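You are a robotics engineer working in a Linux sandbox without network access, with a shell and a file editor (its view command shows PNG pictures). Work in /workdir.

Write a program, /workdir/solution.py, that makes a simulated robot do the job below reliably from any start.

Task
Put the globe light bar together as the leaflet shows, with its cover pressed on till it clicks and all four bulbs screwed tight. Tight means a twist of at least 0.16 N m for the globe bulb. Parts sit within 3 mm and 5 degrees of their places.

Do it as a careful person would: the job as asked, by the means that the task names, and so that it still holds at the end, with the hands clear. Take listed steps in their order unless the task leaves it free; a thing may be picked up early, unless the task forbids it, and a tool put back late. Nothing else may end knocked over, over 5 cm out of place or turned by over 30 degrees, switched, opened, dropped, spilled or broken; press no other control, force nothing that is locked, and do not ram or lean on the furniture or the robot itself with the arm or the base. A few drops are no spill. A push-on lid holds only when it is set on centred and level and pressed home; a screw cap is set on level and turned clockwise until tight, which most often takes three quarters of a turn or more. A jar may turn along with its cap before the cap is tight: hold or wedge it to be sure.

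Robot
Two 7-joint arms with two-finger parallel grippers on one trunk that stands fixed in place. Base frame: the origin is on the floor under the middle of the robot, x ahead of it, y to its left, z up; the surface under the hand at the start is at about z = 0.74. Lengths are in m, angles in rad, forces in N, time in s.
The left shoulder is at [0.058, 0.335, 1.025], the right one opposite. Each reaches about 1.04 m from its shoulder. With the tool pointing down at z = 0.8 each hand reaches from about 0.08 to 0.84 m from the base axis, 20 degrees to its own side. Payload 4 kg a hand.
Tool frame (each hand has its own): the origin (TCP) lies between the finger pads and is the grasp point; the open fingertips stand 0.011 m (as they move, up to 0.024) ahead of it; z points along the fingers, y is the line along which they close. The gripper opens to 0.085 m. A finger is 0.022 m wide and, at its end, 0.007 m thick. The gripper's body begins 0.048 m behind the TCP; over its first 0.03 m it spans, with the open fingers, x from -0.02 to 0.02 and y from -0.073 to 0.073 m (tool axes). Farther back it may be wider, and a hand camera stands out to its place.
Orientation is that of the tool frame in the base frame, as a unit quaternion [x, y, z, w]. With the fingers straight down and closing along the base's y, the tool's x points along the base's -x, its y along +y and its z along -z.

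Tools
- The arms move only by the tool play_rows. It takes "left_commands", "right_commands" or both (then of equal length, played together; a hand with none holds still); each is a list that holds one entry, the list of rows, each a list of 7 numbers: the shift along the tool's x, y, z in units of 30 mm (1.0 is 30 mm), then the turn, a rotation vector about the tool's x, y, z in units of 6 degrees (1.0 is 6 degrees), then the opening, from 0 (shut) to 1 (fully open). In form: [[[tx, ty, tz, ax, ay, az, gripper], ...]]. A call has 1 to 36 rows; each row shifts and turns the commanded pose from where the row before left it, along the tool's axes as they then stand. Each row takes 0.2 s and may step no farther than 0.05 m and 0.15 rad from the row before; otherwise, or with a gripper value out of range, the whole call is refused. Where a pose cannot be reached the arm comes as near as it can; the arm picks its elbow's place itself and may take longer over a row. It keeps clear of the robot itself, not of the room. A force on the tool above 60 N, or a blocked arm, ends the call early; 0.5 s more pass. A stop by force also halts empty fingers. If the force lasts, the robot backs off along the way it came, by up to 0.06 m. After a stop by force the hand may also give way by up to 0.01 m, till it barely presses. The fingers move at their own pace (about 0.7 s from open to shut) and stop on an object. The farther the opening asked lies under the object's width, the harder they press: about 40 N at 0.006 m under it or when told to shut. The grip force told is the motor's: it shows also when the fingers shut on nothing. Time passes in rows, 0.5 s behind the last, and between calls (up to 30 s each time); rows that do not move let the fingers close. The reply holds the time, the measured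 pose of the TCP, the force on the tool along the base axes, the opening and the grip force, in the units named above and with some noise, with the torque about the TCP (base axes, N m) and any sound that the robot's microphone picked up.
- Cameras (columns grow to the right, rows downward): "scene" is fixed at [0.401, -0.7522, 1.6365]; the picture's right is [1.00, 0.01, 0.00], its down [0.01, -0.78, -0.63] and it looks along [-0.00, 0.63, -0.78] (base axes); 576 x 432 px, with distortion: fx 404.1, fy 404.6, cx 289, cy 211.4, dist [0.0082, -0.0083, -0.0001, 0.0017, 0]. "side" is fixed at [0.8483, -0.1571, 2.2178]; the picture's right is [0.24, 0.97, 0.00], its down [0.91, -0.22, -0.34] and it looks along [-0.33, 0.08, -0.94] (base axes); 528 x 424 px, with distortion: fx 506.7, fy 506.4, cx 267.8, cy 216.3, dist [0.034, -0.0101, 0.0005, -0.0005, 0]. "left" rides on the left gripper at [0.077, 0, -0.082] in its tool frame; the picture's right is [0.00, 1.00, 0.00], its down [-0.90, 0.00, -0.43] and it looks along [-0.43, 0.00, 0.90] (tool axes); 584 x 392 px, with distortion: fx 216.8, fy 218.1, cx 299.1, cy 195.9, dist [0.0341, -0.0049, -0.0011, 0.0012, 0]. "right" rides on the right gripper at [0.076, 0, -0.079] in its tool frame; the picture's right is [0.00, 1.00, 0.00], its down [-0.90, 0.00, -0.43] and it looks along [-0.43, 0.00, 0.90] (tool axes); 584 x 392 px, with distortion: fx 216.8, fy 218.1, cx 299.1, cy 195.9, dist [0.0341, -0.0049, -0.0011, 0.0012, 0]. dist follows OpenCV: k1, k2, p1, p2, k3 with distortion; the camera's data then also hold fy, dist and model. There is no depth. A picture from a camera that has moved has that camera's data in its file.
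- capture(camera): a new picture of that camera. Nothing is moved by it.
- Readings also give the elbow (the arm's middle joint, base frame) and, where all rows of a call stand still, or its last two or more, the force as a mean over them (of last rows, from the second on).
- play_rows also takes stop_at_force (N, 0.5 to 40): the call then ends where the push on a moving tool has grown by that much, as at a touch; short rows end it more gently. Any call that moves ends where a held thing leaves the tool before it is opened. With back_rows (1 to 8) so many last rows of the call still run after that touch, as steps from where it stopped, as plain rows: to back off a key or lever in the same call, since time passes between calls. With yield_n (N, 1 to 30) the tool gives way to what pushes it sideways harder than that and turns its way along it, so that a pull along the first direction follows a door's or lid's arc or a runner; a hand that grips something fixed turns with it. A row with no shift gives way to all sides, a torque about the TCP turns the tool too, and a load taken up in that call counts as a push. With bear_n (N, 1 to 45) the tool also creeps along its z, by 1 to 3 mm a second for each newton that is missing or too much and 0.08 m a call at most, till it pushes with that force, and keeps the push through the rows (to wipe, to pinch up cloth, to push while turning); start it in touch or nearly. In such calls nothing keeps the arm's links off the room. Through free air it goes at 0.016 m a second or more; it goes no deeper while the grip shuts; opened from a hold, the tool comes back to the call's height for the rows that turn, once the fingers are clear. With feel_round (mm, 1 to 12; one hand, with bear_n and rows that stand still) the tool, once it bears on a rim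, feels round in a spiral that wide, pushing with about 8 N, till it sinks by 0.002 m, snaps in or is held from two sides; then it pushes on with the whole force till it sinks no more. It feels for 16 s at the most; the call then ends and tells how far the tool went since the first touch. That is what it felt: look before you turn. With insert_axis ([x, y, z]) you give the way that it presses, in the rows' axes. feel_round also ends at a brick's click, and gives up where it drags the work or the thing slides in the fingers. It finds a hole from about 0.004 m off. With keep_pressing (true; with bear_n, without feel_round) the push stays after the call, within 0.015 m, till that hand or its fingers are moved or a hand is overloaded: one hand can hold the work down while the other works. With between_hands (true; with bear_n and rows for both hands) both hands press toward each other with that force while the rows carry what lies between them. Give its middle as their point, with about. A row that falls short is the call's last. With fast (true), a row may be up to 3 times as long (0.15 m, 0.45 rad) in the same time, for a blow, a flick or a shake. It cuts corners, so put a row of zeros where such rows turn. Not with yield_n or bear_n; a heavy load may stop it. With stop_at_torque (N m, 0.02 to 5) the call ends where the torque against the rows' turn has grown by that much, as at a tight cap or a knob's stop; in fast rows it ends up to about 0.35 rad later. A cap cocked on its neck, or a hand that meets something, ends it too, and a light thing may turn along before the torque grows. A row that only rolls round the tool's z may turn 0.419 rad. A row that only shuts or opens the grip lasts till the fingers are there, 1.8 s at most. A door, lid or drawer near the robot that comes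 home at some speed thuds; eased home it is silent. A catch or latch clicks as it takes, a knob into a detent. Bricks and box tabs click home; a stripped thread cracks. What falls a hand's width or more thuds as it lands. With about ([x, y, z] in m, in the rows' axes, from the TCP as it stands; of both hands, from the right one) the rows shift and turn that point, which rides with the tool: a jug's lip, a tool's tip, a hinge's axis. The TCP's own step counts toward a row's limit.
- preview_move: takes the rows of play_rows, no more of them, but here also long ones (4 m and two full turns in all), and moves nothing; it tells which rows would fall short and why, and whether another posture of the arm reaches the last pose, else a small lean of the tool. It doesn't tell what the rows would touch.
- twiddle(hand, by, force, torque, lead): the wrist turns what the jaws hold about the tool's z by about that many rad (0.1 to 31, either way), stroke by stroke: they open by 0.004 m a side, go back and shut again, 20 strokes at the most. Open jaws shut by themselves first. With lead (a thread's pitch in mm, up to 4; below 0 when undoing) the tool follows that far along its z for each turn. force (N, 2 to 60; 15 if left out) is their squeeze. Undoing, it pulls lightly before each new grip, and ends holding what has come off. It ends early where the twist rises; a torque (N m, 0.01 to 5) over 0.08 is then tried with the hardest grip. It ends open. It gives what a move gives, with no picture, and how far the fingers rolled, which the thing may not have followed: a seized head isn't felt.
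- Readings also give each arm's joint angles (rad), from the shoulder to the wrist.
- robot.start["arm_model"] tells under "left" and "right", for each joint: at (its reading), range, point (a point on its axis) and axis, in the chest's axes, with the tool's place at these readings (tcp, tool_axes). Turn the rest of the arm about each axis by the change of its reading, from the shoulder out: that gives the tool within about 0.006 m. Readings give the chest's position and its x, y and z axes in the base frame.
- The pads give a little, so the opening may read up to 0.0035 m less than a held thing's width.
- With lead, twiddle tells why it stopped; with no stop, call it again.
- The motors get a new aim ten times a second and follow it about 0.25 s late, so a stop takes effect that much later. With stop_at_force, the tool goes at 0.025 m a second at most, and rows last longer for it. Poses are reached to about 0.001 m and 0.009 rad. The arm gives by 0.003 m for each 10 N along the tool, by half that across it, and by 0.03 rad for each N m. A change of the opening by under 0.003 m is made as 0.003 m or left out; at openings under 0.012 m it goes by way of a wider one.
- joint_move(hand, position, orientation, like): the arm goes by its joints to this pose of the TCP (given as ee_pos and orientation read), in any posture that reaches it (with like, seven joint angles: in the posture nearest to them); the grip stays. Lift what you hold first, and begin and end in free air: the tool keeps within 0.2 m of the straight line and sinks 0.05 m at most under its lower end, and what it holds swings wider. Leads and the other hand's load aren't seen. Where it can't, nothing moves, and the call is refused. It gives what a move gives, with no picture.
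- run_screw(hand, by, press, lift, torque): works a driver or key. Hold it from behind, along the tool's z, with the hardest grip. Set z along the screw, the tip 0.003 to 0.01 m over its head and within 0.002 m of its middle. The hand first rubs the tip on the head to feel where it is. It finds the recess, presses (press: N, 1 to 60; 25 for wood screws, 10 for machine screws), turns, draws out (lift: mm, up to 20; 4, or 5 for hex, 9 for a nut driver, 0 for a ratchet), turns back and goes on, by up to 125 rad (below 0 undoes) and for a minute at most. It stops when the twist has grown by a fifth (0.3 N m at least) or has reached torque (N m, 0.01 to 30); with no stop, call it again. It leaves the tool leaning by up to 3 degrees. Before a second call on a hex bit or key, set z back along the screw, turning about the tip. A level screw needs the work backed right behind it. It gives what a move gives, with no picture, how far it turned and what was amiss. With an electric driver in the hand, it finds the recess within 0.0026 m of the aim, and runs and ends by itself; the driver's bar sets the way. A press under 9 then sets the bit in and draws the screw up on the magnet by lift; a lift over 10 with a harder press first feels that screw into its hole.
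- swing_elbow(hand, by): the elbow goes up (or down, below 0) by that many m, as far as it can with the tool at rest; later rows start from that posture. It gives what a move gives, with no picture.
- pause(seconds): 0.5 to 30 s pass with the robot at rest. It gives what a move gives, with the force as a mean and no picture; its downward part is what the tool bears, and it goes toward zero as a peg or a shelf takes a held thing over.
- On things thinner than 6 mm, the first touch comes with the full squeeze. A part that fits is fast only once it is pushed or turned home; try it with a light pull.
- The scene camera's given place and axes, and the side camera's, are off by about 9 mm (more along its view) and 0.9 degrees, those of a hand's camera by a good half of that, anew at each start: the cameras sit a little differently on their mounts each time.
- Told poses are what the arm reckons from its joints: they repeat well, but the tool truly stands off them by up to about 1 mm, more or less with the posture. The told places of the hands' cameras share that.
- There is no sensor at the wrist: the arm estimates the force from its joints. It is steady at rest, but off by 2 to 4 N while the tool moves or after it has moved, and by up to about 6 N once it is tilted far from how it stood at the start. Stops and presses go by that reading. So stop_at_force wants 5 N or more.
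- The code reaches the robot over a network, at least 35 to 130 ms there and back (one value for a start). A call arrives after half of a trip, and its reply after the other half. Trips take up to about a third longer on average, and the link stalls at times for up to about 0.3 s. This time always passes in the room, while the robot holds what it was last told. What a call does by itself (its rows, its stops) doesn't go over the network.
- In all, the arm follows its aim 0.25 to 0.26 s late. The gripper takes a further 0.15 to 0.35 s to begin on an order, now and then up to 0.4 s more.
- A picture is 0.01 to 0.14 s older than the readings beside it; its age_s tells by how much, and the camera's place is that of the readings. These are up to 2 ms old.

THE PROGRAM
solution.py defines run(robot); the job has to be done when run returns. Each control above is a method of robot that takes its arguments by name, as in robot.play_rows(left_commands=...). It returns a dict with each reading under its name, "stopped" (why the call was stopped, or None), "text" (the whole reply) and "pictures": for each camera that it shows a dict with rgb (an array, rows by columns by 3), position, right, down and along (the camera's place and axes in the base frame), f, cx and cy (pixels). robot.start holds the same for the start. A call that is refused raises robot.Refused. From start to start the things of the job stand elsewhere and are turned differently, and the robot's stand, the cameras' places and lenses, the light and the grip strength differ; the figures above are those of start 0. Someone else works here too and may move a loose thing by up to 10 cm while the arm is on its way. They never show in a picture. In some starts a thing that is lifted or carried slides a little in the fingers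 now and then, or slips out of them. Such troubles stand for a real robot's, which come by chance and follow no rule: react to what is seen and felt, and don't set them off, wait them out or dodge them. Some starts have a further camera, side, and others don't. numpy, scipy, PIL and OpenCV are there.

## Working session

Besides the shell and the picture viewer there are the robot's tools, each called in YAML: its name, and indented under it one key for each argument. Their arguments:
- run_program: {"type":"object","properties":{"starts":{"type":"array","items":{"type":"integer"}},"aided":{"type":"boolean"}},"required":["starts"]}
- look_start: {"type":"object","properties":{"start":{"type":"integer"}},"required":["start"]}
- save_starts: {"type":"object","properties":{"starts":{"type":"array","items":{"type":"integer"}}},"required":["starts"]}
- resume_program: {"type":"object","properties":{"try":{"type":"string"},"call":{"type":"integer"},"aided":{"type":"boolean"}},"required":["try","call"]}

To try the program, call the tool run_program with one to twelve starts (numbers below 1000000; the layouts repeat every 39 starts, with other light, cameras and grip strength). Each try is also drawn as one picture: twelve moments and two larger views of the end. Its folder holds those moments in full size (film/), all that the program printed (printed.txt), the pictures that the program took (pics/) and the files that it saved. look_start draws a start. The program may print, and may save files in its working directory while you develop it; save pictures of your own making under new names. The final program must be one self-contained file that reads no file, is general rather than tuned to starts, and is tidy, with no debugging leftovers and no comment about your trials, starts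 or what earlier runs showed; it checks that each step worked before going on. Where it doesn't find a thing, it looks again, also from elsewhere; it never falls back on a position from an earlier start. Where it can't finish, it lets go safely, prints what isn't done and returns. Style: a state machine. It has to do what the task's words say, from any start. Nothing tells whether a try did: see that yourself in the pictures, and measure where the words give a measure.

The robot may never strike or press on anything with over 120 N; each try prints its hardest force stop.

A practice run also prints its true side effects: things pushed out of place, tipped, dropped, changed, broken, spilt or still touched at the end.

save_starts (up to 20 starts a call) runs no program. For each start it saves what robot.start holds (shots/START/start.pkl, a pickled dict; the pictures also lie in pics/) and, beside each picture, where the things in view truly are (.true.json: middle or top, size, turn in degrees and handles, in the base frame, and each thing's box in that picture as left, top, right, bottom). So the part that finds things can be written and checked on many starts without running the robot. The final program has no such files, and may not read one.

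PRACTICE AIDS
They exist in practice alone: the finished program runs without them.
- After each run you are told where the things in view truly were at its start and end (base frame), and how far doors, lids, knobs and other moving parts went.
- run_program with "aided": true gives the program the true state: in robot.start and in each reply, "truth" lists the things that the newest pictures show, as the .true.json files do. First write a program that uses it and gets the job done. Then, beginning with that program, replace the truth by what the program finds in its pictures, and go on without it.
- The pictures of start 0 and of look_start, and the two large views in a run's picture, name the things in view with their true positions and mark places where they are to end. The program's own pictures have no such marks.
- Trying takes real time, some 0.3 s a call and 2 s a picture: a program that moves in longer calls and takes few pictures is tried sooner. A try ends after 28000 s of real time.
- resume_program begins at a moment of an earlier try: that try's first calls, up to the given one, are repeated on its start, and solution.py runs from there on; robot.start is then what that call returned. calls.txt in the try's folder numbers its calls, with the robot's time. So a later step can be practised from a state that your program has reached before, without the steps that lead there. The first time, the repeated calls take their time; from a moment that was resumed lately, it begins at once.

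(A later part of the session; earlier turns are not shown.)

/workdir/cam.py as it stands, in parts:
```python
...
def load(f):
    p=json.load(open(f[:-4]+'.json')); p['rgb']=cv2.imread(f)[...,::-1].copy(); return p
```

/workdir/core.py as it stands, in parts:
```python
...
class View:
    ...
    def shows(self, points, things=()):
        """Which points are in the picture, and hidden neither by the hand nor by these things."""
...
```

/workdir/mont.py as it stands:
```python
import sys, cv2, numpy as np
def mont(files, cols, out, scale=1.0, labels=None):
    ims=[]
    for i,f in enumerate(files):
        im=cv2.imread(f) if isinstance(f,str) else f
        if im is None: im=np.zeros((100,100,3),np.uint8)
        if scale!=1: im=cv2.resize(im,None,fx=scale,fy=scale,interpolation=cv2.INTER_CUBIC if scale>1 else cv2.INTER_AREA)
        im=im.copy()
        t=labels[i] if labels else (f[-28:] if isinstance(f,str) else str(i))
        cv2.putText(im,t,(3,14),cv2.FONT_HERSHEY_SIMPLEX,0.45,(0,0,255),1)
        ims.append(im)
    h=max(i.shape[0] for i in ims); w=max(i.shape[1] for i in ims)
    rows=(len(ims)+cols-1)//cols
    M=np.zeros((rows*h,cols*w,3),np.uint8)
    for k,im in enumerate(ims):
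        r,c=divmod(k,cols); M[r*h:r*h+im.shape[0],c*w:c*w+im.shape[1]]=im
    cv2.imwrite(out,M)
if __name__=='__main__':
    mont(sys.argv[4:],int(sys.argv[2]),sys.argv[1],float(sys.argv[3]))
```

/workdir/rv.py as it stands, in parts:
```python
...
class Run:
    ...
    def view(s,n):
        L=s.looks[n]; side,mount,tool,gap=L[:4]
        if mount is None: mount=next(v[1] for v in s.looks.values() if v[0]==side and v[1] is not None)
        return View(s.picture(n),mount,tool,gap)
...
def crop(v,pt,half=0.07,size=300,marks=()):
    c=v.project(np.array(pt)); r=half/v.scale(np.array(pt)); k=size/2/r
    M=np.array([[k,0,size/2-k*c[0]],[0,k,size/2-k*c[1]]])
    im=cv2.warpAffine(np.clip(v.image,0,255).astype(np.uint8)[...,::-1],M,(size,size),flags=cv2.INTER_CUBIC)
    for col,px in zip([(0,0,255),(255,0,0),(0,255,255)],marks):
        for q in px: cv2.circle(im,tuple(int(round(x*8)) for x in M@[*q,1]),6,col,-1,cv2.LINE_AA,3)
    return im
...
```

```bash
cd /workdir && cat logx.py brief.py rv.py ed.py build.py t_sees.py; ls runs; nproc; free -g
```

```text
# ---- development logging
import time as _t, pickle as _p, traceback as _tb
_L=open('log.txt','w'); _T0=_t.time()
def log(*a): print(*a,file=_L); _L.flush()
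def mm(v): return ' '.join('%.1f'%(x*1000) for x in np.ravel(v))
def fr(f): return mm(f[:3,3])+' y%.1f t%.1f'%(np.degrees(yaw_of(f) if tilt_of(f)<.5 else np.arctan2(-f[1,2],-f[0,2])),np.degrees(tilt_of(f)))
_STD=('time','left_','right_','chest','left joints','right joints','stopped in')
_N=[0]; _TRUTH={}
class _R:
    def __init__(s,r): s.r=r; s.start=r.start; s.Refused=r.Refused; s.t=0
    def __getattr__(s,n):
        def f(**k):
            t=_t.time()
            try: r=getattr(s.r,n)(**k)
            except s.Refused as e: log('   REFUSED',n,e); raise
            _N[0]+=1; dt=_t.time()-t
            if n=='capture':
                log('   #%d capture %s'%(_N[0],k['camera']),*[l for l in r['text'].split('\n') if 'heard' in l]); _TRUTH[_N[0]]=r.get('truth')
            elif n=='preview_move': log('   #%d preview %.1fs'%(_N[0],dt),r['text'][:230])
            else:
                h=k.get('hand') or ('left' if 'left_commands' in k else 'right'); s.t=r['time']
                x=[l for l in r['text'].split('\n') if not l.startswith(_STD)]
                T=pose(r[h+'_ee_pos'],Rotation.from_quat(r[h+'_orientation']).as_matrix())
                log('   #%d %s %s%s t%.0f %.1fs'%(_N[0],h[0],n[:4],len(k[h+'_commands'][0]) if n=='play_rows' else '',r['time'],dt),mm(T[:3,3]),'f%.0f t%.0f'%(np.degrees(facing_of(T)),np.degrees(np.arccos(min(1,-T[2,2])))),'F',r[h+'_wrist_force'],'gap',mm(r[h+'_finger_gap']),'J',r[h+'_joint angles'][4:],{a:b for a,b in k.items() if 'comm' not in a and a!='hand'} or '',' | '.join(x)[:300],'STOP:'+r['stopped'][:110] if r['stopped'] and n=='play_rows' else '')
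            return r
        return f
_fit=fit
def fit(kind,frame,views,spread,others=(),pivot=None):
    r=_fit(kind,frame,views,spread,others,pivot)
    import sys
    who=sys._getframe(1).f_code.co_name
    if who not in('measure','<listcomp>'):
        ax=frame if pivot is None else pivot; d=Rotation.from_matrix(ax[:3,:3].T@r.frame[:3,:3]@frame[:3,:3].T@ax[:3,:3]).as_rotvec(degrees=True)
        log('      fit',who,kind,'q%.2f n%d'%(r.quality,r.count),'d',mm((r.frame-frame)[:3,3]@ax[:3,:3]),'r',d.round(1))
        if len(views)==1 and who!='calibrate': overlay(kind,r.frame,views[0],others,'%s_%d'%(who,int(1000*max(spread[:3]))))
    return r
def overlay(kind,f,v,others,tag):
    im=cv2.resize(np.clip(v.image,0,255).astype(np.uint8)[...,::-1],None,fx=2,fy=2,interpolation=cv2.INTER_CUBIC)
    px=Trace(kind,f,v,others,3).pixels
    if not len(px): return
    for q in px: cv2.circle(im,tuple(int(x) for x in np.round((q+.5)*2-.5)),1,(0,0,255),-1)
    lo=np.maximum(0,px.min(0)*2-50).astype(int); hi=(px.max(0)*2+50).astype(int)
    cv2.imwrite('ov_%03d_%s_%s.jpg'%(_N[0],kind,tag),im[lo[1]:hi[1],lo[0]:hi[0]])
_cal=calibrate
def calibrate(views,bar):
    r=_cal(views,bar)
    log('   CAL',None if r is None else (mm(r[0][:3,3]),mm(Rotation.from_matrix(r[0][:3,:3]).as_rotvec()),fr(r[1]))); return r
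_look=Arm.look; _LOOKS={}
def look(self):
    v=_look(self); _LOOKS[_N[0]]=(self.side,self.mount,self.tool,self.gap); return v
Arm.look=look
_TABLES={}
def _wrap(name):
    f=getattr(Job,name)
    def g(self):
        p=self.plan
        log('==',name,'#%d real %.0f'%(_N[0],_t.time()-_T0),*(() if name!='reach' else (p.arm.side,p.part.kind,fr(p.part.frame),'slot',p.slot,'cost %.1f'%p.cost,'goal',fr(p.goal))))
        if self.table: _TABLES[_N[0]]=(name,[(q.kind,q.frame,q.slot) for q in self.table.things()],p and (p.part.kind,p.part.frame,p.grasp,p.slot))
        if name=='choose':
            log('   loose:','; '.join(q.kind[0]+' '+' '.join('%.0f'%(x*1000) for x in q.point[:2]) for q in self.table.loose()))
            _p.dump((self.table,[(a.mount,a.reply) for a in self.arms],self.clicked,self.arm.side),open('snap_%03d.pkl'%_N[0],'wb')) if SNAP else 0
        return f(self)
    g.__name__=name; setattr(Job,name,g)
SNAP=False
_NAME={'holder':'porcelain lampholder','cover':'chrome cover','sleeve':'brass sleeve','bulb':'globe bulb'}
_MID={'holder':.022,'cover':.0105,'sleeve':.013,'bulb':-.0135}
_lal=Job.look_at_load
def look_at_load(self):
    v=_lal(self); p=self.plan.part; T=_TRUTH.get(_N[0])
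    if T:
        T=T['things'] if isinstance(T,dict) else T
        c=apply(p.frame,UP*_MID[p.kind]); L=[t for t in T if t['name']==_NAME[p.kind]]
        if L:
            t=min(L,key=lambda t:np.linalg.norm(t['centre']-c))
            log('      truth-est',p.kind,mm(t['centre']-c),'tilt %s est %.0f'%(t['tilt'],np.degrees(tilt_of(p.frame))),'yaw %s est %.1f'%(t['yaw'],np.degrees(yaw_of(p.frame))))
    return v
Job.look_at_load=look_at_load
for _n in 'locate survey choose search reach look_round grip carry insert check take_back put_down press tighten recover finish'.split(): _wrap(_n)
def run(robot):
    try: Job(_R(robot)).run()
    except Exception: log(_tb.format_exc()); print(_tb.format_exc()[-600:])
    _p.dump((_LOOKS,_TABLES,_TRUTH),open('state.pkl','wb'))
    print('calls',_N[0],'real %.0f'%(_t.time()-_T0))
import sys,re
for d in sys.argv[1:]:
    d=d if d.startswith('runs') else 'runs/'+d
    out=[];print('##',d[5:],open(d+'/printed.txt').read().strip().replace('\n',' / ')[:400]); st=''; cal=[]
    for l in open(d+'/log.txt'):
        l=l.rstrip(); w=l.split()
        if not w: continue
        if l.startswith('=='):
            st=w[1]
            if st=='reach': out.append('|%s %s%s%s'%(w[2],w[5][0].upper(),w[6][0],w[13].replace('None','>'))); 
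            elif st=='carry': out.append('^')
            elif st not in('choose','grip','insert','check','locate','survey','put_down','tighten'): out.append('[%s%s]'%(st,w[2]))
        elif w[0]=='fit':
            q=float(w[3][1:])
            if w[1]=='check' and q<.45 or w[1]=='seat_in' and q<.5: out.append('%s%.2f'%(w[1][0].upper(),q))
        elif w[0]=='truth-est':
            if w[1]!='bulb' and max(abs(float(x)) for x in w[2:5])>2.2: out.append('ERR(%s)'%','.join(w[2:5]))
        elif 'CAL' in l: cal.append(re.findall(r'y-?[\d.]+|None',l)[-1])
        elif 'preview' in l:
            if 'every row' not in l: out.append('noprev')
        elif 'stop_at_force' in l and st=='insert': out.append('v')
        elif ' twid ' in l: out.append('t%.0f'%float(re.search(r'rolled: (-?[\d.]+)',l).group(1))+('!' if 'torque asked' in l else '?' if 'stopped' in l else ''))
        elif 'STOP' in l and not (st in('press','put_down') and 'as much as was asked' in l): out.append('STOP'+w[0])
        elif 'REFUSED' in l or 'Error' in l: out.append('!!'+l.strip()[:100])
        if 'heard' in l: out.append(re.search(r'heard: *(\w+)',l).group(1).upper()+(re.search(r"bear_n': (\d+)",l).group(1) if 'bear_n' in l else w[0]))
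    s=' '.join(out); s=re.sub(r'(?<=[\^v]) v','v',s); s=re.sub(r'(?<=[\^v]) v','v',s).replace(' ^','^')
    print(' '.join(cal),s)
import pickle,glob,json,re,sys,numpy as np,cv2
from core import *
import core
from mont import mont
class Run:
    def __init__(s,d):
        s.d=d if d.startswith('runs') else 'runs/'+d
        st=pickle.load(open(s.d+'/state.pkl','rb')); s.looks,s.tables=st[:2]; s.extra=st[2] if len(st)>2 else {}
        caps=[int(l.split()[0][1:]) for l in open(s.d+'/log.txt') if re.match(r'\s+#\d+ capture',l)]
        pics=sorted((f for f in glob.glob(s.d+'/pics/*.png') if not f.split('/')[-1].startswith('000')),key=lambda f:int(f.split('/')[-1].split('_')[0]))
        assert len(caps)==len(pics),(len(caps),len(pics))
        s.pics=dict(zip(caps,pics))
    def picture(s,n):
        p=json.load(open(s.pics[n][:-3]+'json')); p['rgb']=cv2.imread(s.pics[n])[...,::-1]; return p
    def view(s,n):
        L=s.looks[n]; side,mount,tool,gap=L[:4]
        if mount is None: mount=next(v[1] for v in s.looks.values() if v[0]==side and v[1] is not None)
        return View(s.picture(n),mount,tool,gap)
    def table(s,n): return s.tables[max(k for k in s.tables if k<n)]
    def things(s,n): return [Thing(k,f,slot=sl) for k,f,sl in s.table(n)[1]]
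def crop(v,pt,half=0.07,size=300,marks=()):
    c=v.project(np.array(pt)); r=half/v.scale(np.array(pt)); k=size/2/r
    M=np.array([[k,0,size/2-k*c[0]],[0,k,size/2-k*c[1]]])
    im=cv2.warpAffine(np.clip(v.image,0,255).astype(np.uint8)[...,::-1],M,(size,size),flags=cv2.INTER_CUBIC)
    for col,px in zip([(0,0,255),(255,0,0),(0,255,255)],marks):
        for q in px: cv2.circle(im,tuple(int(round(x*8)) for x in M@[*q,1]),6,col,-1,cv2.LINE_AA,3)
    return im
def bdir(f): d=-f[:3,2]; return 'az%.0f dr%.0f'%(np.degrees(np.arctan2(d[1],d[0])),np.degrees(-np.arcsin(d[2])))
def sub(p,*pairs):
    p='/workdir/src/'+p; s=open(p).read()
    for a,b in zip(pairs[::2],pairs[1::2]):
        assert s.count(a)==1,(p,a,s.count(a)); s=s.replace(a,b)
    open(p,'w').write(s)
def method(p,name,text):
    """replace a def (method or function) by name"""
    import re
    p='/workdir/src/'+p; s=open(p).read()
    m=re.search(r'^( *)def %s\('%name,s,re.M); ind=m.group(1)
    e=re.search(r'\n+(?=^ {0,%d}[^ \n)])|\n+\Z'%len(ind),s[m.end():],re.M)
    s=s[:m.start()]+text.strip('\n')+s[m.end()+e.start():]
    open(p,'w').write(s)
import glob,sys
src=''.join(open(f).read() for f in sorted(glob.glob('/workdir/src/*.py')))
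open('/workdir/core.py','w').write(src)
if len(sys.argv)>1:
    if sys.argv[1]=='final': open('/workdir/solution.py','w').write(src.rstrip()+'\n')
    else: open('/workdir/solution.py','w').write(src+'\n'+open(sys.argv[1]).read())
from rv import *
ims=[];lab=[]
for d,ns in (('016_start15',(314,324)),('016_start13',(186,337,347)),('016_start6',(283,)),('016_start10',(267,)),('016_start14',(301,)),('016_start3',(42,499)),('016_start4',(94,))):
    r=Run(d)
    for n in ns:
        st,th,pl=r.table(n); v=r.view(n); k=pl[0]; t=Thing(k,pl[1])
        others=[x for x in r.things(n) if np.linalg.norm(x.point-t.point)>.004]
        o=t.point if k=='bulb' else t.point
        sp=spot_parts(k,v,t.point,0.03); m=measure(k,sp[0][1] if sp else o,v,others,[t])
        ims.append(crop(v,t.middle,.08,250,[Trace(k,m.frame,v,others,3).pixels])); lab.append('%s %d s%.2f q%.2f n%d'%(d[9:],n,sp[0][0] if sp else 0,m.quality,m.count))
mont(ims,4,'v/m2.png',1,lab)
003_start4
004_start0
005_start0
006_start0
007_start0
008_start0
009_start0
010_start0
011_start0
012_start0
013_start0
014_start1
015_start2
015_start3
015_start5
015_start7
016_start10
016_start11
016_start12
016_start13
016_start14
016_start15
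016_start3
016_start4
016_start5
016_start6
016_start8
016_start9
2
               total        used        free      shared  buff/cache   available
Mem:               3           0           3           0           0           3
Swap:              0           0           0
```

```bash
cd /workdir && head -40 runs/016_start12/log.txt | cut -c1-220; python3 brief.py 016_start3 016_start4 016_start11 016_start15 | cut -c1-1500
```

```text
== locate #0 real 0
      fit locate leaflet q0.56 n206 d 10.2 1.1 0.0 r [0.  0.  0.8]
== survey #0 real 1
   #1 l play12 t4 3.1s 360.0 380.3 1040.4 f-115 t0 F [0.4, 0.1, -0.3] gap 85.3 J [-0.672, 1.698, -3.058]   
   #2 r play11 t7 1.8s 623.3 9.8 958.7 f-179 t6 F [0.9, 0.2, 0.7] gap 85.3 J [0.436, 1.388, 2.405]   
   #3 capture right
   #4 r play13 t10 2.1s 640.4 -49.8 869.2 f123 t0 F [1.3, -0.3, -0.1] gap 85.3 J [0.29, 1.306, 1.557]   
   #5 capture right
   #6 r play14 t14 3.7s 612.8 127.3 936.9 f54 t11 F [3.7, 0.5, -0.2] gap 85.3 J [0.099, 1.288, 0.218]   
   #7 capture right
   #8 r play13 t17 2.6s 623.7 135.8 867.5 f-8 t12 F [2.6, 0.6, -1.5] gap 85.3 J [-0.065, 1.155, -0.808]   
   #9 capture right
   #10 r play15 t21 3.3s 640.6 -49.9 910.8 f-83 t0 F [0.3, 0.1, 0.5] gap 85.3 J [-0.246, 1.401, -1.78]   
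   #11 capture right
      fit calibrate bar q0.81 n268 d -1.6 0.7 -3.8 r [-0.  -0.2  0.9]
      fit calibrate bar q0.85 n137 d -2.2 0.3 -4.5 r [-0.  -0.   0.9]
      fit calibrate bar q0.81 n252 d 1.7 -0.1 -4.5 r [-0.1 -0.1 -0.2]
      fit calibrate bar q0.82 n266 d -0.1 -1.1 -4.1 r [-0.1  0.2 -0.1]
      fit calibrate bar q0.83 n249 d -0.8 -0.2 -1.5 r [-0.  -0.1 -0.1]
   CAL ('4.8 3.6 -4.1', '4.9 0.3 1.9', '637.0 100.7 740.0 y-89.8 t0.0')
   #12 r play10 t24 2.5s 736.7 -204.4 998.1 f-90 t6 F [0.0, 1.1, -0.6] gap 85.3 J [-0.272, 1.62, -1.669]   
   #13 capture right
   #14 r play36 t32 8.1s 596.3 -200.5 999.7 f173 t1 F [2.0, -0.1, -0.9] gap 85.3 J [0.379, 1.415, 2.532]   
   #15 r play2 t33 1.8s 593.3 -200.2 1000.0 f-179 t0 F [1.1, 0.8, 0.3] gap 85.3 J [0.398, 1.429, 2.644]   
   #16 capture right
   #17 r play13 t37 2.2s 358.8 -380.6 1039.5 f114 t0 F [-0.1, 0.1, 0.4] gap 85.3 J [0.007, 1.257, 2.162]   
   #18 l play14 t39 2.1s 598.8 209.6 1038.7 f-157 t0 F [-0.1, -0.2, 0.3] gap 85.3 J [-1.278, 2.054, -3.063]  left hand out of reach, approached as far as the arm can: row 8 (row 8: joint 6, 7 at its end (1 is at the shou
== recover #18 real 48
   #19 l play2 t40 1.6s 599.8 210.2 1038.9 f-157 t0 F [0.2, -0.2, 0.4] gap 85.3 J [-1.279, 2.051, -3.061]   
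== locate #19 real 50
      fit locate leaflet q0.47 n285 d 10.3 1.5 0.0 r [0. 0. 1.]
== survey #19 real 50
   #20 l play9 t43 3.1s 359.6 380.0 1040.0 f-115 t0 F [-0.4, -0.3, 0.4] gap 85.3 J [-0.724, 1.803, -2.937]   
   #21 r play17 t47 4.3s 624.2 10.2 959.0 f-180 t6 F [0.9, 0.4, -0.5] gap 85.3 J [0.517, 1.417, 2.37]   
   #22 capture right
   #23 r play13 t50 4.0s 640.5 -49.8 869.2 f123 t0 F [0.1, 0.1, -0.2] gap 85.3 J [0.372, 1.316, 1.518]   
   #24 capture right
   #25 r play14 t54 3.7s 612.4 127.9 936.7 f54 t11 F [-0.4, 2.2, -1.0] gap 85.3 J [0.178, 1.286, 0.188]   
   #26 capture right
   #27 r play13 t57 2.9s 622.6 135.3 867.6 f-8 t11 F [3.1, 1.0, 1.0] gap 85.3 J [0.014, 1.148, -0.843]   
## 016_start3 Not done: 1 bulb(s) not mounted / calls 935 real 1736
y-135.0 |#17 Rh3^v |#38 Rh2 [look_round#42] |#48 Rh2^vv |#74 Rh1^v |#94 Rh0^vv |#120 Rc0^v [press#138] SNAP32 |#145 Rs3^v |#164 Rs2^v |#183 Rs1^ ERR(-2.8,-0.5,-2.6) ERR(-3.3,2.6,-3.6) vvv ERR(-2.9,2.4,-4.0) vvv ERR(-3.5,2.6,-4.0) vv |#234 Rs0^ S0.00 v |#255 Rb3^v t14 t4! |#285 Rb2^v t18 t1! |#314 Rb> |#318 Rb> |#322 Rb> |#326 Rb> |#330 Rb> |#334 Rb> |#338 Rb>^ |#355 Rb1^v t18 t1! |#385 Rb> |#389 Rb> |#393 Rb> |#397 Rb> |#401 Rb> |#405 Rb> |#409 Rb> |#413 Rb> |#417 Rb> |#421 Rb> |#425 Rb> |#429 Rb> |#433 Rb> |#437 Rb> |#441 Rb> [search#444] |#457 Rb> |#461 Rb> |#465 Rb> |#469 Rb> |#473 Rb> |#477 Rb> |#481 Rb> |#485 Rb> |#489 Rb> |#493 Rb> |#497 Rb> [look_round#499] [search#504] |#527 Rb> |#531 Rb> |#535 Rb> |#539 Rb> |#543 Rb> |#547 Rb> |#551 Rb> |#555 Rb> |#559 Rb> |#563 Rb> [search#566] |#589 Rb> |#593 Rb> |#597 Rb> |#601 Rb> |#605 Rb> |#609 Rb> |#613 Rb> |#617 Rb> |#621 Rb> |#625 Rb> [search#628] |#651 Rb> |#655 Rb> |#659 Rb> |#663 Rb> |#667 Rb> |#671 Rb> |#675 Rb> |#679 Rb> |#683 Rb> |#687 Rb> [search#690] |#715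 Rb> |#720 Rb> |#724 Rb> |#728 Rb> |#732 Rb> |#736 Rb> |#740 Rb> |#744 Rb> |#748 Rb> |#752 Rb> [search#755] |#778 Rb> |#782 Rb> |#786 Rb> |#790 Rb> |#794 Rb> |#798 Rb> |#802 Rb> |#806 Rb> |#810 Rb> |#814 Rb> [search#817] |#841 Rb> |#845 Rb> |#849 Rb> |#853 Rb> |#857 Rb> |#861 Rb> |#865 Rb> |#869 Rb> |#873 Rb> |#877 Rb> [search#880] |#895 Rb> |#899 Rb> |#903 Rb> |#907 Rb> |#911 Rb> |#915 Rb> |#919 Rb> |#923 Rb> |#927 Rb> |#931 Rb> [search#934] [finish#934]
## 016_start4 carry: stopped in row 4 (right hand): the held thing left the tool; the commanded pose is now the measured one / Not done: 1 holder(s) not mounted; 1 cover(s) not mounted; 4 sleeve(s) not mounted; 4 bulb(s) not mounted / calls 326 real 791
y-89.9 y-89.9 |#33 Lh0^vvvv |#68 Lh1^v |#90 Rh3 [look_round#94] |#100 Rh3^v |#121 Rh2^ STOP#129 [recover#129] [look_round#130] [search#135] [search#158] [search#181] [search#204] [search#227] [search#253] [search#276] [search#299] [search#325] [finish#325]
## 016_start11 carry: stopped in row 5 (left hand): the held thing left the tool; the commanded pose is now the measured one / Not done: 1 sleeve(s) not mounted; 4 bulb(s) not mounted / calls 429 real 966
y-89.9 y-90.0 |#32 Rb>^ |#49 Rh3^v |#68 Rh2^vv |#94 Rh1^v |#115 Lh0^v |#136 Lc0^v [press#156] SNAP32 |#164 Rs3^ ERR(1.3,2.5,-0.4) v |#184 Rs2^ ERR(2.3,1.0,-0.2) v |#206 Ls0^v |#226 Ls1^ STOP#234 [recover#234] [look_round#235] [search#240] [search#264] [search#288] [search#311] [search#334] [search#358] [search#381] [search#404] [search#428] [finish#428]
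## 016_start15 Not done: 2 bulb(s) not mounted / calls 560 real 1160
y-89.8 y-89.9 |#32 Lh0^v |#53 Lh1^v |#75 Rh3^v |#95 Rh2^v |#116 Rc0^vvvvvv [press#162] SNAP32 |#169 Rs3^v |#188 Rs2^v |#209 Rs1^v |#230 Rs0^v |#251 Rb3^v t18 t1! |#278 Rb2^v t15 t4! |#310 Lb0 [look_round#314] |#320 Lb0 [look_round#324] |#330 Lb0 [look_round#334] |#340 Lb0 [look_round#344] |#350 Lb0 [look_round#354] |#360 Lb0 [look_round#364] |#370 Lb0 [look_round#374] |#380 Lb0 [look_round#384] |#390 Lb0 [look_round#394] |#400 Lb0 [look_round#404] |#410 Lb0 [look_round#414] |#420 Lb0 [look_round#424] |#430 Lb0 [look_round#434] |#440 Lb0 [look_round#444] |#450 Lb0 [look_round#454] |#460 Lb0 [look_round#464] |#470 Lb0 [look_round#474] |#480 Lb0 [look_round#484] |#490 Lb0 [look_round#494] |#500 Lb0 [look_round#504] |#510 Lb0 [look_round#514] |#520 Lb0 [look_round#524] |#530 Lb0 [look_round#534] |#540 Lb0 [look_round#544] |#550 Lb0 [look_round#554] [finish#559]
```

```bash
cd /workdir && grep -n "#18 " runs/016_start12/log.txt | cut -c1-700; grep -h "out of reach" runs/016*/log.txt | cut -c1-420 | sort | awk '{$1="";print}' | head -12; python3 - <<'E'
import pickle
s=pickle.load(open('shots/12/start.pkl','rb'))
for h in('left','right'):
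    print(h,s['arm_model'][h]['range'],s[h+'_joint angles'],s[h+'_ee_pos'])
    print(s['arm_model'][h])
E
sed -n 1,3p runs/016_start12/calls.txt | cut -c1-200; grep -n "finish" -A6 runs/016_start9/log.txt | cut -c1-400
```

```text
27:   #18 l play14 t39 2.1s 598.8 209.6 1038.7 f-157 t0 F [-0.1, -0.2, 0.3] gap 85.3 J [-1.278, 2.054, -3.063]  left hand out of reach, approached as far as the arm can: row 8 (row 8: joint 6, 7 at its end (1 is at the shoulder); short by 0.012 m and 0.017 rad) 
28:== recover #18 real 48
 l play13 t241 3.8s 599.5 209.0 1037.4 f-158 t1 F [0.4, 0.3, 0.4] gap 85.3 J [-1.276, 2.049, -3.061] left hand out of reach, approached as far as the arm can: row 8 (row 8: joint 6, 7 at its end (1 is at the shoulder); short by 0.011 m and 0.017 rad)
 l play14 t281 2.1s 595.0 213.7 1039.4 f-156 t0 F [0.1, 0.6, 0.4] gap 85.3 J [-1.269, 2.053, -3.061] left hand out of reach, approached as far as the arm can: row 8 (row 8: joint 6, 7 at its end (1 is at the shoulder); short by 0.018 m and 0.035 rad)
 l play14 t321 2.4s 600.0 209.4 1038.1 f-158 t0 F [-0.3, -0.2, 0.3] gap 85.3 J [-1.279, 2.053, -3.061] left hand out of reach, approached as far as the arm can: row 8 (row 8: joint 6, 7 at its end (1 is at the shoulder); short by 0.012 m and 0.017 rad)
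 l play14 t361 1.6s 592.7 214.8 1038.7 f-156 t0 F [0.4, 0.4, -0.4] gap 85.3 J [-1.257, 2.053, -3.065] left hand out of reach, approached as far as the arm can: row 8 (row 8: joint 6, 7 at its end (1 is at the shoulder); short by 0.02 m and 0.052 rad)
 l play14 t39 2.1s 598.8 209.6 1038.7 f-157 t0 F [-0.1, -0.2, 0.3] gap 85.3 J [-1.278, 2.054, -3.063] left hand out of reach, approached as far as the arm can: row 8 (row 8: joint 6, 7 at its end (1 is at the shoulder); short by 0.012 m and 0.017 rad)
 l play13 t401 3.1s 599.5 208.0 1036.8 f-158 t0 F [-0.8, 0.1, 0.6] gap 85.3 J [-1.278, 2.049, -3.058] left hand out of reach, approached as far as the arm can: row 8 (row 8: joint 6, 7 at its end (1 is at the shoulder); short by 0.011 m and 0.017 rad)
 l play14 t440 2.0s 592.8 214.8 1038.4 f-156 t0 F [-0.7, 0.4, 0.6] gap 85.3 J [-1.258, 2.054, -3.067] left hand out of reach, approached as far as the arm can: row 8 (row 8: joint 6, 7 at its end (1 is at the shoulder); short by 0.02 m and 0.052 rad)
 l play13 t481 2.6s 599.4 209.3 1038.1 f-158 t0 F [-0.3, 0.7, 0.3] gap 85.3 J [-1.278, 2.051, -3.06] left hand out of reach, approached as far as the arm can: row 8 (row 8: joint 6, 7 at its end (1 is at the shoulder); short by 0.011 m and 0.017 rad)
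 l play13 t520 2.3s 599.9 208.9 1038.7 f-157 t1 F [0.3, 1.2, 0.5] gap 85.3 J [-1.278, 2.051, -3.067] left hand out of reach, approached as far as the arm can: row 8 (row 8: joint 6, 7 at its end (1 is at the shoulder); short by 0.011 m and 0.017 rad)
 l play13 t561 2.2s 598.6 209.0 1038.2 f-158 t0 F [0.2, -0.6, 0.4] gap 85.3 J [-1.279, 2.049, -3.056] left hand out of reach, approached as far as the arm can: row 8 (row 8: joint 6, 7 at its end (1 is at the shoulder); short by 0.012 m and 0.017 rad)
 l play14 t602 2.8s 592.5 214.4 1038.7 f-156 t0 F [-0.4, 0.3, 0.1] gap 85.3 J [-1.258, 2.051, -3.061] left hand out of reach, approached as far as the arm can: row 8 (row 8: joint 6, 7 at its end (1 is at the shoulder); short by 0.021 m and 0.052 rad)
 l play13 t642 1.7s 598.9 209.4 1037.0 f-158 t0 F [-0.1, 0.7, 0.8] gap 85.3 J [-1.274, 2.054, -3.065] left hand out of reach, approached as far as the arm can: row 8 (row 8: joint 6, 7 at its end (1 is at the shoulder); short by 0.012 m and 0.017 rad)
left [[-3.05433, 3.05433], [-2.19911, 2.19911], [-3.05433, 3.05433], [0.03491, 2.53073], [-3.05433, 3.05433], [-2.04204, 2.04204], [-3.05433, 3.05433]] [0.545, 0.508, 0.902, 1.491, -0.403, 1.339, -2.752] [0.5277, 0.3382, 1.0057]
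{'at': [0.54437, 0.50789, 0.90216, 1.48999, -0.40282, 1.33902, -2.75221], 'range': [[-3.05433, 3.05433], [-2.19911, 2.19911], [-3.05433, 3.05433], [0.03491, 2.53073], [-3.05433, 3.05433], [-2.04204, 2.04204], [-3.05433, 3.05433]], 'point': [[0.06, 0.33, -0.1284], [0.0628, 0.3346, 0.0], [0.1536, 0.2871, 0.1838], [0.2428, 0.2284, 0.3652], [0.4322, 0.2997, 0.3149], [0.5277, 0.3386, 0.2905], [0.5277, 0.3385, 0.1231]], 'axis': [[0.0, 0.0, -1.0], [0.5179, 0.8554, 0.0], [0.416, -0.2519, 0.8738], [-0.2654, 0.8854, 0.3816], [0.9005, 0.369, -0.2299], [-0.3792, 0.9253, 0.0001], [-0.0002, 0.0, -1.0]], 'slides': [False, False, False, False, False, False, False], 'tcp': [0.5277, 0.3385, -0.019], 'tool_axes': [[-1.0, 0.0005, 0.0002], [0.0005, 1.0, 0.0], [-0.0002, 0.0, -1.0]]}
right [[-3.05433, 3.05433], [-2.19911, 2.19911], [-3.05433, 3.05433], [0.03491, 2.53073], [-3.05433, 3.05433], [-2.04204, 2.04204], [-3.05433, 3.05433]] [0.063, 0.374, -0.646, 1.401, 0.222, 1.44, 2.438] [0.4436, -0.1201, 1.0693]
{'at': [0.06248, 0.37315, -0.64542, 1.40132, 0.22201, 1.4392, 2.4391], 'range': [[-3.05433, 3.05433], [-2.19911, 2.19911], [-3.05433, 3.05433], [0.03491, 2.53073], [-3.05433, 3.05433], [-2.04204, 2.04204], [-3.05433, 3.05433]], 'point': [[0.06, -0.33, -0.1284], [0.0603, -0.3354, 0.0], [0.1373, -0.3369, 0.1959], [0.2099, -0.3273, 0.3932], [0.3636, -0.1887, 0.3675], [0.4436, -0.1206, 0.3538], [0.4435, -0.1202, 0.1863]], 'axis': [[0.0, 0.0, 1.0], [-0.0625, 0.998, 0.0], [-0.3638, -0.0228, -0.9312], [-0.6091, 0.7622, 0.2193], [-0.7561, -0.6415, 0.1299], [-0.6469, 0.7626, 0.001], [-0.0003, -0.0016, 1.0]], 'slides': [False, False, False, False, False, False, False], 'tcp': [0.4436, -0.12, 0.0443], 'tool_axes': [[-1.0, -0.001, -0.0003], [-0.001, 1.0, 0.0016], [0.0003, 0.0016, -1.0]]}
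1 3.9 s play_rows
2 6.7 s play_rows
3 6.8 s capture
773:== finish #350 real 1092
774-   #351 l play32 t912 3.2s 399.6 325.5 1039.3 f-72 t0 F [1.2, -1.2, 1.8] gap 71.2 J [-2.171, -2.049, 3.061]  left hand out of reach, approached as far as the arm can: row 26 (row 26: joint 6, 7 at its end (1 is at the shoulder); short by 0.01 m and 0.105 rad) 
```

```bash
cd /workdir && grep -n "#121" -A22 runs/016_start4/log.txt | cut -c1-260 | head -40; grep -n "#226" -A22 runs/016_start11/log.txt | cut -c1-260 | head -30;  grep -n "#183" -A50 runs/016_start3/log.txt | cut -c1-200 | head -50
```

```text
333:   #121 preview 0.9s every row is in reach
334:== reach #121 real 326 right holder 766.2 -389.1 740.0 y39.6 t0.0 slot 2 cost 2.2 goal 588.7 -147.0 744.0 y90.1 t0.0
335-   #122 r play9 t191 2.7s 764.7 -389.1 865.0 f25 t12 F [-1.0, -2.5, 1.2] gap 38.8 J [-0.11, 1.122, 0.6]   
336-   #123 capture right
337-      fit <genexpr> holder q0.68 n112 d -2.9 2.0 0.0 r [0.  0.  8.7]
338-      fit <genexpr> holder q0.87 n113 d -1.9 3.0 0.0 r [ 0.   0.  10.8]
339-      fit <genexpr> holder q0.89 n112 d -0.6 3.4 0.0 r [ 0.   0.  -9.1]
340-      fit <genexpr> holder q0.67 n111 d 0.8 3.4 0.0 r [ 0.   0.  -8.3]
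341-      fit <genexpr> holder q0.20 n96 d 0.2 -0.8 0.0 r [ 0.   0.  -0.2]
342-      fit <genexpr> holder q0.22 n97 d -0.2 -1.0 0.0 r [ 0.   0.  -0.6]
343-      fit <genexpr> holder q0.18 n101 d 0.9 0.3 0.0 r [ 0.   0.  -0.5]
344-      fit <genexpr> holder q0.18 n99 d -0.7 -0.5 0.0 r [0.  0.  1.6]
345-   #124 r play3 t193 1.5s 762.9 -390.5 824.9 f21 t11 F [0.0, -1.8, 0.7] gap 38.8 J [-0.117, 1.021, 0.546]   
346-   #125 capture right
347-      fit <genexpr> holder q0.58 n111 d 2.6 -1.2 0.0 r [0.  0.  8.7]
348-      fit <genexpr> holder q0.82 n111 d 1.9 -2.1 0.0 r [ 0.   0.  11.3]
349-      fit <genexpr> holder q0.74 n111 d 0.9 -2.7 0.0 r [ 0.   0.  -6.8]
350-      fit <genexpr> holder q0.60 n110 d -0.1 -2.9 0.0 r [ 0.   0.  -1.6]
351-      fit <genexpr> holder q0.37 n36 d -0.7 -0.6 0.0 r [0. 0. 0.]
352-      fit <genexpr> holder q0.41 n39 d -0.9 -0.4 0.0 r [ 0.   0.  -0.9]
353-      fit <genexpr> holder q0.37 n41 d -0.8 0.1 0.0 r [0.  0.  0.1]
354-      fit <genexpr> holder q0.40 n38 d -0.8 0.5 0.0 r [ 0.   0.  -0.5]
355-== grip #125 real 336
356-   #126 r play2 t194 0.9s 764.0 -391.2 818.8 f19 t11 F [0.0, 0.1, 1.0] gap 38.8 J [-0.122, 1.005, 0.517]   
554:   #226 preview 0.3s every row is in reach
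555:== reach #226 real 568 left sleeve 728.6 -169.0 740.0 y0.0 t0.0 slot 1 cost 4.6 goal 637.2 47.6 763.0 y15.0 t0.0
556-   #227 l play14 t349 3.1s 724.3 -165.1 849.7 f-45 t23 F [-0.3, 0.2, 1.4] gap 48.4 J [0.457, 1.105, 0.07]   
557-   #228 capture left
558-   #229 l play2 t350 1.3s 725.7 -163.7 810.9 f-45 t23 F [-1.8, 2.4, 0.1] gap 48.4 J [0.457, 1.014, 0.051]   
559-   #230 capture left
560-== grip #230 real 575
561-   #231 l play2 t351 0.9s 725.2 -163.5 805.7 f-45 t23 F [-2.6, 0.6, 0.8] gap 48.4 J [0.463, 1.002, 0.042]   
562-   #232 l play9 t354 2.0s 726.1 -163.6 770.4 f-45 t23 F [-0.5, 1.7, 1.9] gap 48.4 J [0.464, 0.942, 0.038] {'stop_at_force': 8.0}  
563-   #233 l play1 t355 2.6s 726.0 -163.5 770.4 f-45 t23 F [-0.8, 1.7, 2.0] gap 35.2 J [0.464, 0.942, 0.038]   
564-== carry #233 real 580
565-   #234 l play5 t357 1.5s 725.3 -163.5 829.5 f-45 t23 F [1.1, 2.9, 1.2] gap 26.4 J [0.443, 1.047, 0.054]   STOP:stopped in row 5 (left hand): the held thing left the tool; the commanded pose is now the measured one
566-== recover #234 real 582
567-   #235 l play3 t358 1.6s 723.3 -162.3 890.4 f-45 t23 F [-0.7, 1.0, 0.0] gap 27.2 J [0.424, 1.182, 0.079]   
568-== look_round #235 real 584
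569-   #236 l play3 t359 1.9s 716.3 -157.4 930.2 f-45 t23 F [-0.4, 1.0, 0.1] gap 27.2 J [0.414, 1.244, 0.08]   
570-   #237 l play3 t361 1.7s 679.4 -129.9 931.3 f-45 t17 F [-1.1, 2.2, 2.7] gap 84.8 J [0.431, 1.272, 0.019]   
571-   #238 capture left
572-   #239 l play13 t364 2.8s 679.4 -130.4 930.3 f-131 t17 F [-1.4, 1.5, 2.2] gap 84.8 J [0.585, 1.302, 1.48]   
573-   #240 capture left
574-== choose #240 real 594
575-   loose: b 797 -368; b 602 -382; b 762 178; b 850 416
576-== search #240 real 594
577-   #241 l play20 t370 4.6s 359.3 380.6 1039.3 f-115 t0 F [2.0, 0.9, 1.5] gap 84.8 J [0.019, 1.258, 2.154]   
490:   #183 preview 0.7s every row is in reach
491:== reach #183 real 465 right sleeve 878.3 -311.9 740.0 y0.0 t0.0 slot 1 cost 3.7 goal 554.9 -418.5 763.0 y-30.0 t0.0
492-   #184 r play14 t269 3.9s 872.8 -310.5 849.7 f0 t23 F [-0.1, 0.5, 1.3] gap 47.9 J [0.192, 0.988, -0.087]   
493-   #185 capture right
494-   #186 r play2 t270 1.5s 872.4 -312.7 809.9 f0 t23 F [0.6, 0.9, 0.7] gap 47.9 J [0.194, 0.909, -0.091]   
495-   #187 capture right
496-== grip #187 real 473
497-   #188 r play2 t271 1.8s 873.5 -312.5 806.8 f-0 t23 F [-0.5, -0.7, 0.3] gap 48.3 J [0.199, 0.878, -0.106]   
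498-   #189 r play9 t274 2.6s 873.5 -312.4 770.4 f-0 t23 F [-0.7, -0.5, 2.6] gap 47.9 J [0.201, 0.813, -0.112] {'stop_at_force': 8.0}  
499-   #190 r play1 t275 2.8s 873.4 -312.4 770.4 f-0 t23 F [-0.7, -0.4, 2.6] gap 34.3 J [0.201, 0.815, -0.112]   
500-== carry #190 real 480
501-   #191 r play5 t277 3.8s 873.5 -312.5 831.0 f-0 t23 F [-0.4, 0.7, 1.1] gap 34.3 J [0.234, 0.93, -0.115]   
502-   #192 capture right
503-      fit look_at_load sleeve q0.25 n62 d -0.9 -0.2 -0.1 r [0. 0. 0.]
504-      fit look_at_load sleeve q0.37 n63 d -2.9 0.7 -0.7 r [-0.  -0.1  0. ]
505-      truth-est sleeve -2.8 -0.5 -2.6 tilt 2 est 0 yaw 165.0 est -0.0
506-   #193 r play18 t281 7.8s 550.2 -415.5 872.2 f-30 t23 F [0.4, -1.3, -0.1] gap 34.3 J [0.272, 0.332, -0.688]   
507-== insert #193 real 494
508-   #194 r play2 t282 2.3s 551.5 -416.3 874.0 f-30 t24 F [-0.4, -0.7, 0.6] gap 34.3 J [0.279, 0.325, -0.695]   
509-   #195 capture right
510-      fit look_at_load sleeve q0.23 n61 d -1.1 0.0 -0.1 r [-0. -0. -0.]
511-      fit look_at_load sleeve q0.32 n63 d -2.0 0.5 -1.8 r [-0.  -1.2  0. ]
512-      truth-est sleeve -3.3 2.6 -3.6 tilt 5 est 0 yaw 135.0 est -30.1
513-      fit seat_in socket q0.93 n11 d 0.0 -0.1 0.0 r [-0. -0.  0.]
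514-   #196 r play3 t283 2.0s 550.8 -416.6 838.1 f-30 t23 F [-0.2, -0.4, 0.9] gap 34.3 J [0.283, 0.225, -0.714]   
515-   #197 r play4 t285 2.9s 551.1 -415.8 822.4 f-30 t24 F [-0.3, -0.8, 1.5] gap 34.3 J [0.283, 0.161, -0.726]   
516-   #198 r play4 t286 1.9s 551.4 -416.2 822.6 f-30 t23 F [-0.5, 0.1, 1.0] gap 34.3 J [0.283, 0.169, -0.728]   
517-   #199 r play13 t289 5.9s 553.2 -416.8 798.8 f-30 t24 F [2.2, -0.5, 1.5] gap 34.3 J [0.276, 0.084, -0.737] {'stop_at_force': 8.0}  STOP:stopped in row 12 (right hand): the force on the tool chang
518-   #200 r play5 t291 2.7s 548.7 -415.9 830.8 f-30 t23 F [-0.2, -0.9, -1.5] gap 34.3 J [0.272, 0.209, -0.707]   
519-   #201 r play4 t292 1.5s 550.4 -416.0 821.9 f-30 t23 F [0.0, -0.3, 0.6] gap 34.3 J [0.274, 0.171, -0.719]   
520-   #202 r play13 t295 8.2s 553.2 -416.8 798.7 f-30 t23 F [2.0, -2.6, 1.2] gap 34.3 J [0.269, 0.099, -0.726] {'stop_at_force': 8.0}  STOP:stopped in row 11 (right hand): the force on the tool chang
521-   #203 r play5 t297 4.8s 548.1 -414.9 829.9 f-30 t23 F [-0.4, -0.9, 1.0] gap 34.3 J [0.267, 0.192, -0.707]   
522-   #204 r play4 t298 2.3s 551.1 -417.1 823.1 f-30 t23 F [0.3, -0.4, 1.8] gap 34.3 J [0.265, 0.175, -0.705]   
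523-   #205 r play4 t299 2.1s 552.0 -416.5 822.1 f-30 t23 F [0.3, -0.3, 2.0] gap 34.3 J [0.264, 0.175, -0.703]   
524-   #206 r play13 t302 8.2s 553.4 -416.9 798.1 f-30 t23 F [2.8, -1.2, 2.3] gap 34.3 J [0.257, 0.101, -0.712] {'stop_at_force': 8.0}  STOP:stopped in row 12 (right hand): the force on the tool chang
525-   #207 r play5 t304 3.2s 549.8 -416.0 830.9 f-30 t23 F [-0.6, -1.0, -0.5] gap 34.3 J [0.255, 0.195, -0.693]   
526-   #208 r play3 t305 1.5s 551.2 -416.2 873.4 f-30 t23 F [-0.6, 0.3, 0.1] gap 34.3 J [0.246, 0.325, -0.661]   
527-   #209 capture right
528-      fit look_at_load sleeve q0.27 n61 d -1.1 0.0 -0.1 r [ 0. -0.  0.]
529-      fit look_at_load sleeve q0.34 n62 d -1.0 0.1 -1.7 r [ 0.  -0.5 -0. ]
530-      truth-est sleeve -2.9 2.4 -4.0 tilt 3 est 0 yaw 135.0 est -30.0
531-      fit seat_in socket q0.88 n11 d 0.3 -0.3 0.0 r [-0. -0.  0.]
532-   #210 r play3 t306 2.9s 550.9 -416.3 838.0 f-30 t23 F [0.3, -0.1, 1.0] gap 34.3 J [0.251, 0.211, -0.682]   
533-   #211 r play4 t308 1.8s 550.5 -416.5 822.3 f-30 t23 F [-1.5, -0.9, -0.2] gap 34.3 J [0.25, 0.164, -0.691]   
534-   #212 r play13 t310 6.0s 552.4 -416.7 809.3 f-30 t24 F [2.7, 0.6, 0.3] gap 34.3 J [0.244, 0.106, -0.695] {'stop_at_force': 8.0}  STOP:stopped in row 7 (right hand): the force on the tool changed
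535-   #213 r play4 t311 3.9s 549.1 -416.5 830.9 f-30 t23 F [-0.9, -0.5, 0.3] gap 34.3 J [0.243, 0.213, -0.675]   
536-   #214 r play4 t313 3.0s 550.1 -416.7 821.8 f-30 t23 F [-0.1, 0.0, 1.5] gap 34.3 J [0.244, 0.171, -0.686]   
537-   #215 r play4 t314 2.2s 550.2 -416.4 822.7 f-30 t24 F [-0.5, -1.1, 0.6] gap 34.3 J [0.243, 0.155, -0.686]   
538-   #216 r play4 t315 2.2s 550.3 -418.1 823.1 f-30 t23 F [0.7, -0.3, 1.7] gap 34.3 J [0.239, 0.173, -0.674]   
539-   #217 r play13 t317 2.1s 551.1 -417.5 821.4 f-30 t23 F [0.3, -1.2, 1.6] gap 34.3 J [0.237, 0.161, -0.674] {'stop_at_force': 8.0}  STOP:stopped in row 3 (right hand): the force on the tool change
```

```bash
cd /workdir && grep -l "left the tool" runs/*/log.txt; grep -h -B3 -A1 "left the tool" runs/*/log.txt | cut -c1-200; cat > t_ly.py <<'E'
from rv import *
ims=[];lab=[]
for d,n0,name in (('016_start4',129,'porcelain lampholder'),('016_start11',234,'brass sleeve')):
    r=Run(d); c=0
    for n in sorted(r.looks):
        if n<n0: continue
        T=r.extra[n]; T=T['things'] if isinstance(T,dict) else T
        L=[t for t in T if t['name']==name and t['tilt']>30]
        if not L: continue
        t=L[0]; v=r.view(n); p=np.array(t['centre'])
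        if c==0: print(t)
        if np.linalg.norm(v.eye-p)<.42 and v.shows(p[None])[0] and c<8:
            ims.append(crop(v,p,.05,250)); lab.append('%d d%.2f'%(n,np.linalg.norm(v.eye-p))); c+=1
mont(ims,4,'v/m2.png',1,lab)
E
python3 build.py && python3 t_ly.py
```

```text
runs/016_start11/log.txt
runs/016_start4/log.txt
   #232 l play9 t354 2.0s 726.1 -163.6 770.4 f-45 t23 F [-0.5, 1.7, 1.9] gap 48.4 J [0.464, 0.942, 0.038] {'stop_at_force': 8.0}  
   #233 l play1 t355 2.6s 726.0 -163.5 770.4 f-45 t23 F [-0.8, 1.7, 2.0] gap 35.2 J [0.464, 0.942, 0.038]   
== carry #233 real 580
   #234 l play5 t357 1.5s 725.3 -163.5 829.5 f-45 t23 F [1.1, 2.9, 1.2] gap 26.4 J [0.443, 1.047, 0.054]   STOP:stopped in row 5 (left hand): the held thing left the tool; the commanded pose is now th
== recover #234 real 582
--
   #127 r play9 t196 1.8s 764.4 -391.2 784.7 f19 t11 F [-0.1, 0.7, -0.7] gap 38.8 J [-0.122, 0.941, 0.522] {'stop_at_force': 8.0}  
   #128 r play1 t198 1.6s 764.1 -390.9 785.4 f19 t11 F [0.2, -0.5, 0.4] gap 26.9 J [-0.124, 0.941, 0.513]   
== carry #128 real 341
   #129 r play4 t200 1.6s 764.5 -391.4 845.5 f19 t11 F [-0.2, -2.2, -0.2] gap 15.7 J [-0.117, 1.054, 0.499]   STOP:stopped in row 4 (right hand): the held thing left the tool; the commanded pose is no
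== recover #129 real 342
{'name': 'porcelain lampholder', 'centre': [0.784, -0.423, 0.755], 'size': [0.032, 0.032, 0.044], 'yaw': 25.0, 'tilt': 95, 'foot_top_z': [0.737, 0.773]}
{'name': 'brass sleeve', 'centre': [0.745, -0.148, 0.758], 'size': [0.036, 0.036, 0.026], 'yaw': -56.0, 'tilt': 90, 'foot_top_z': [0.735, 0.781]}
```

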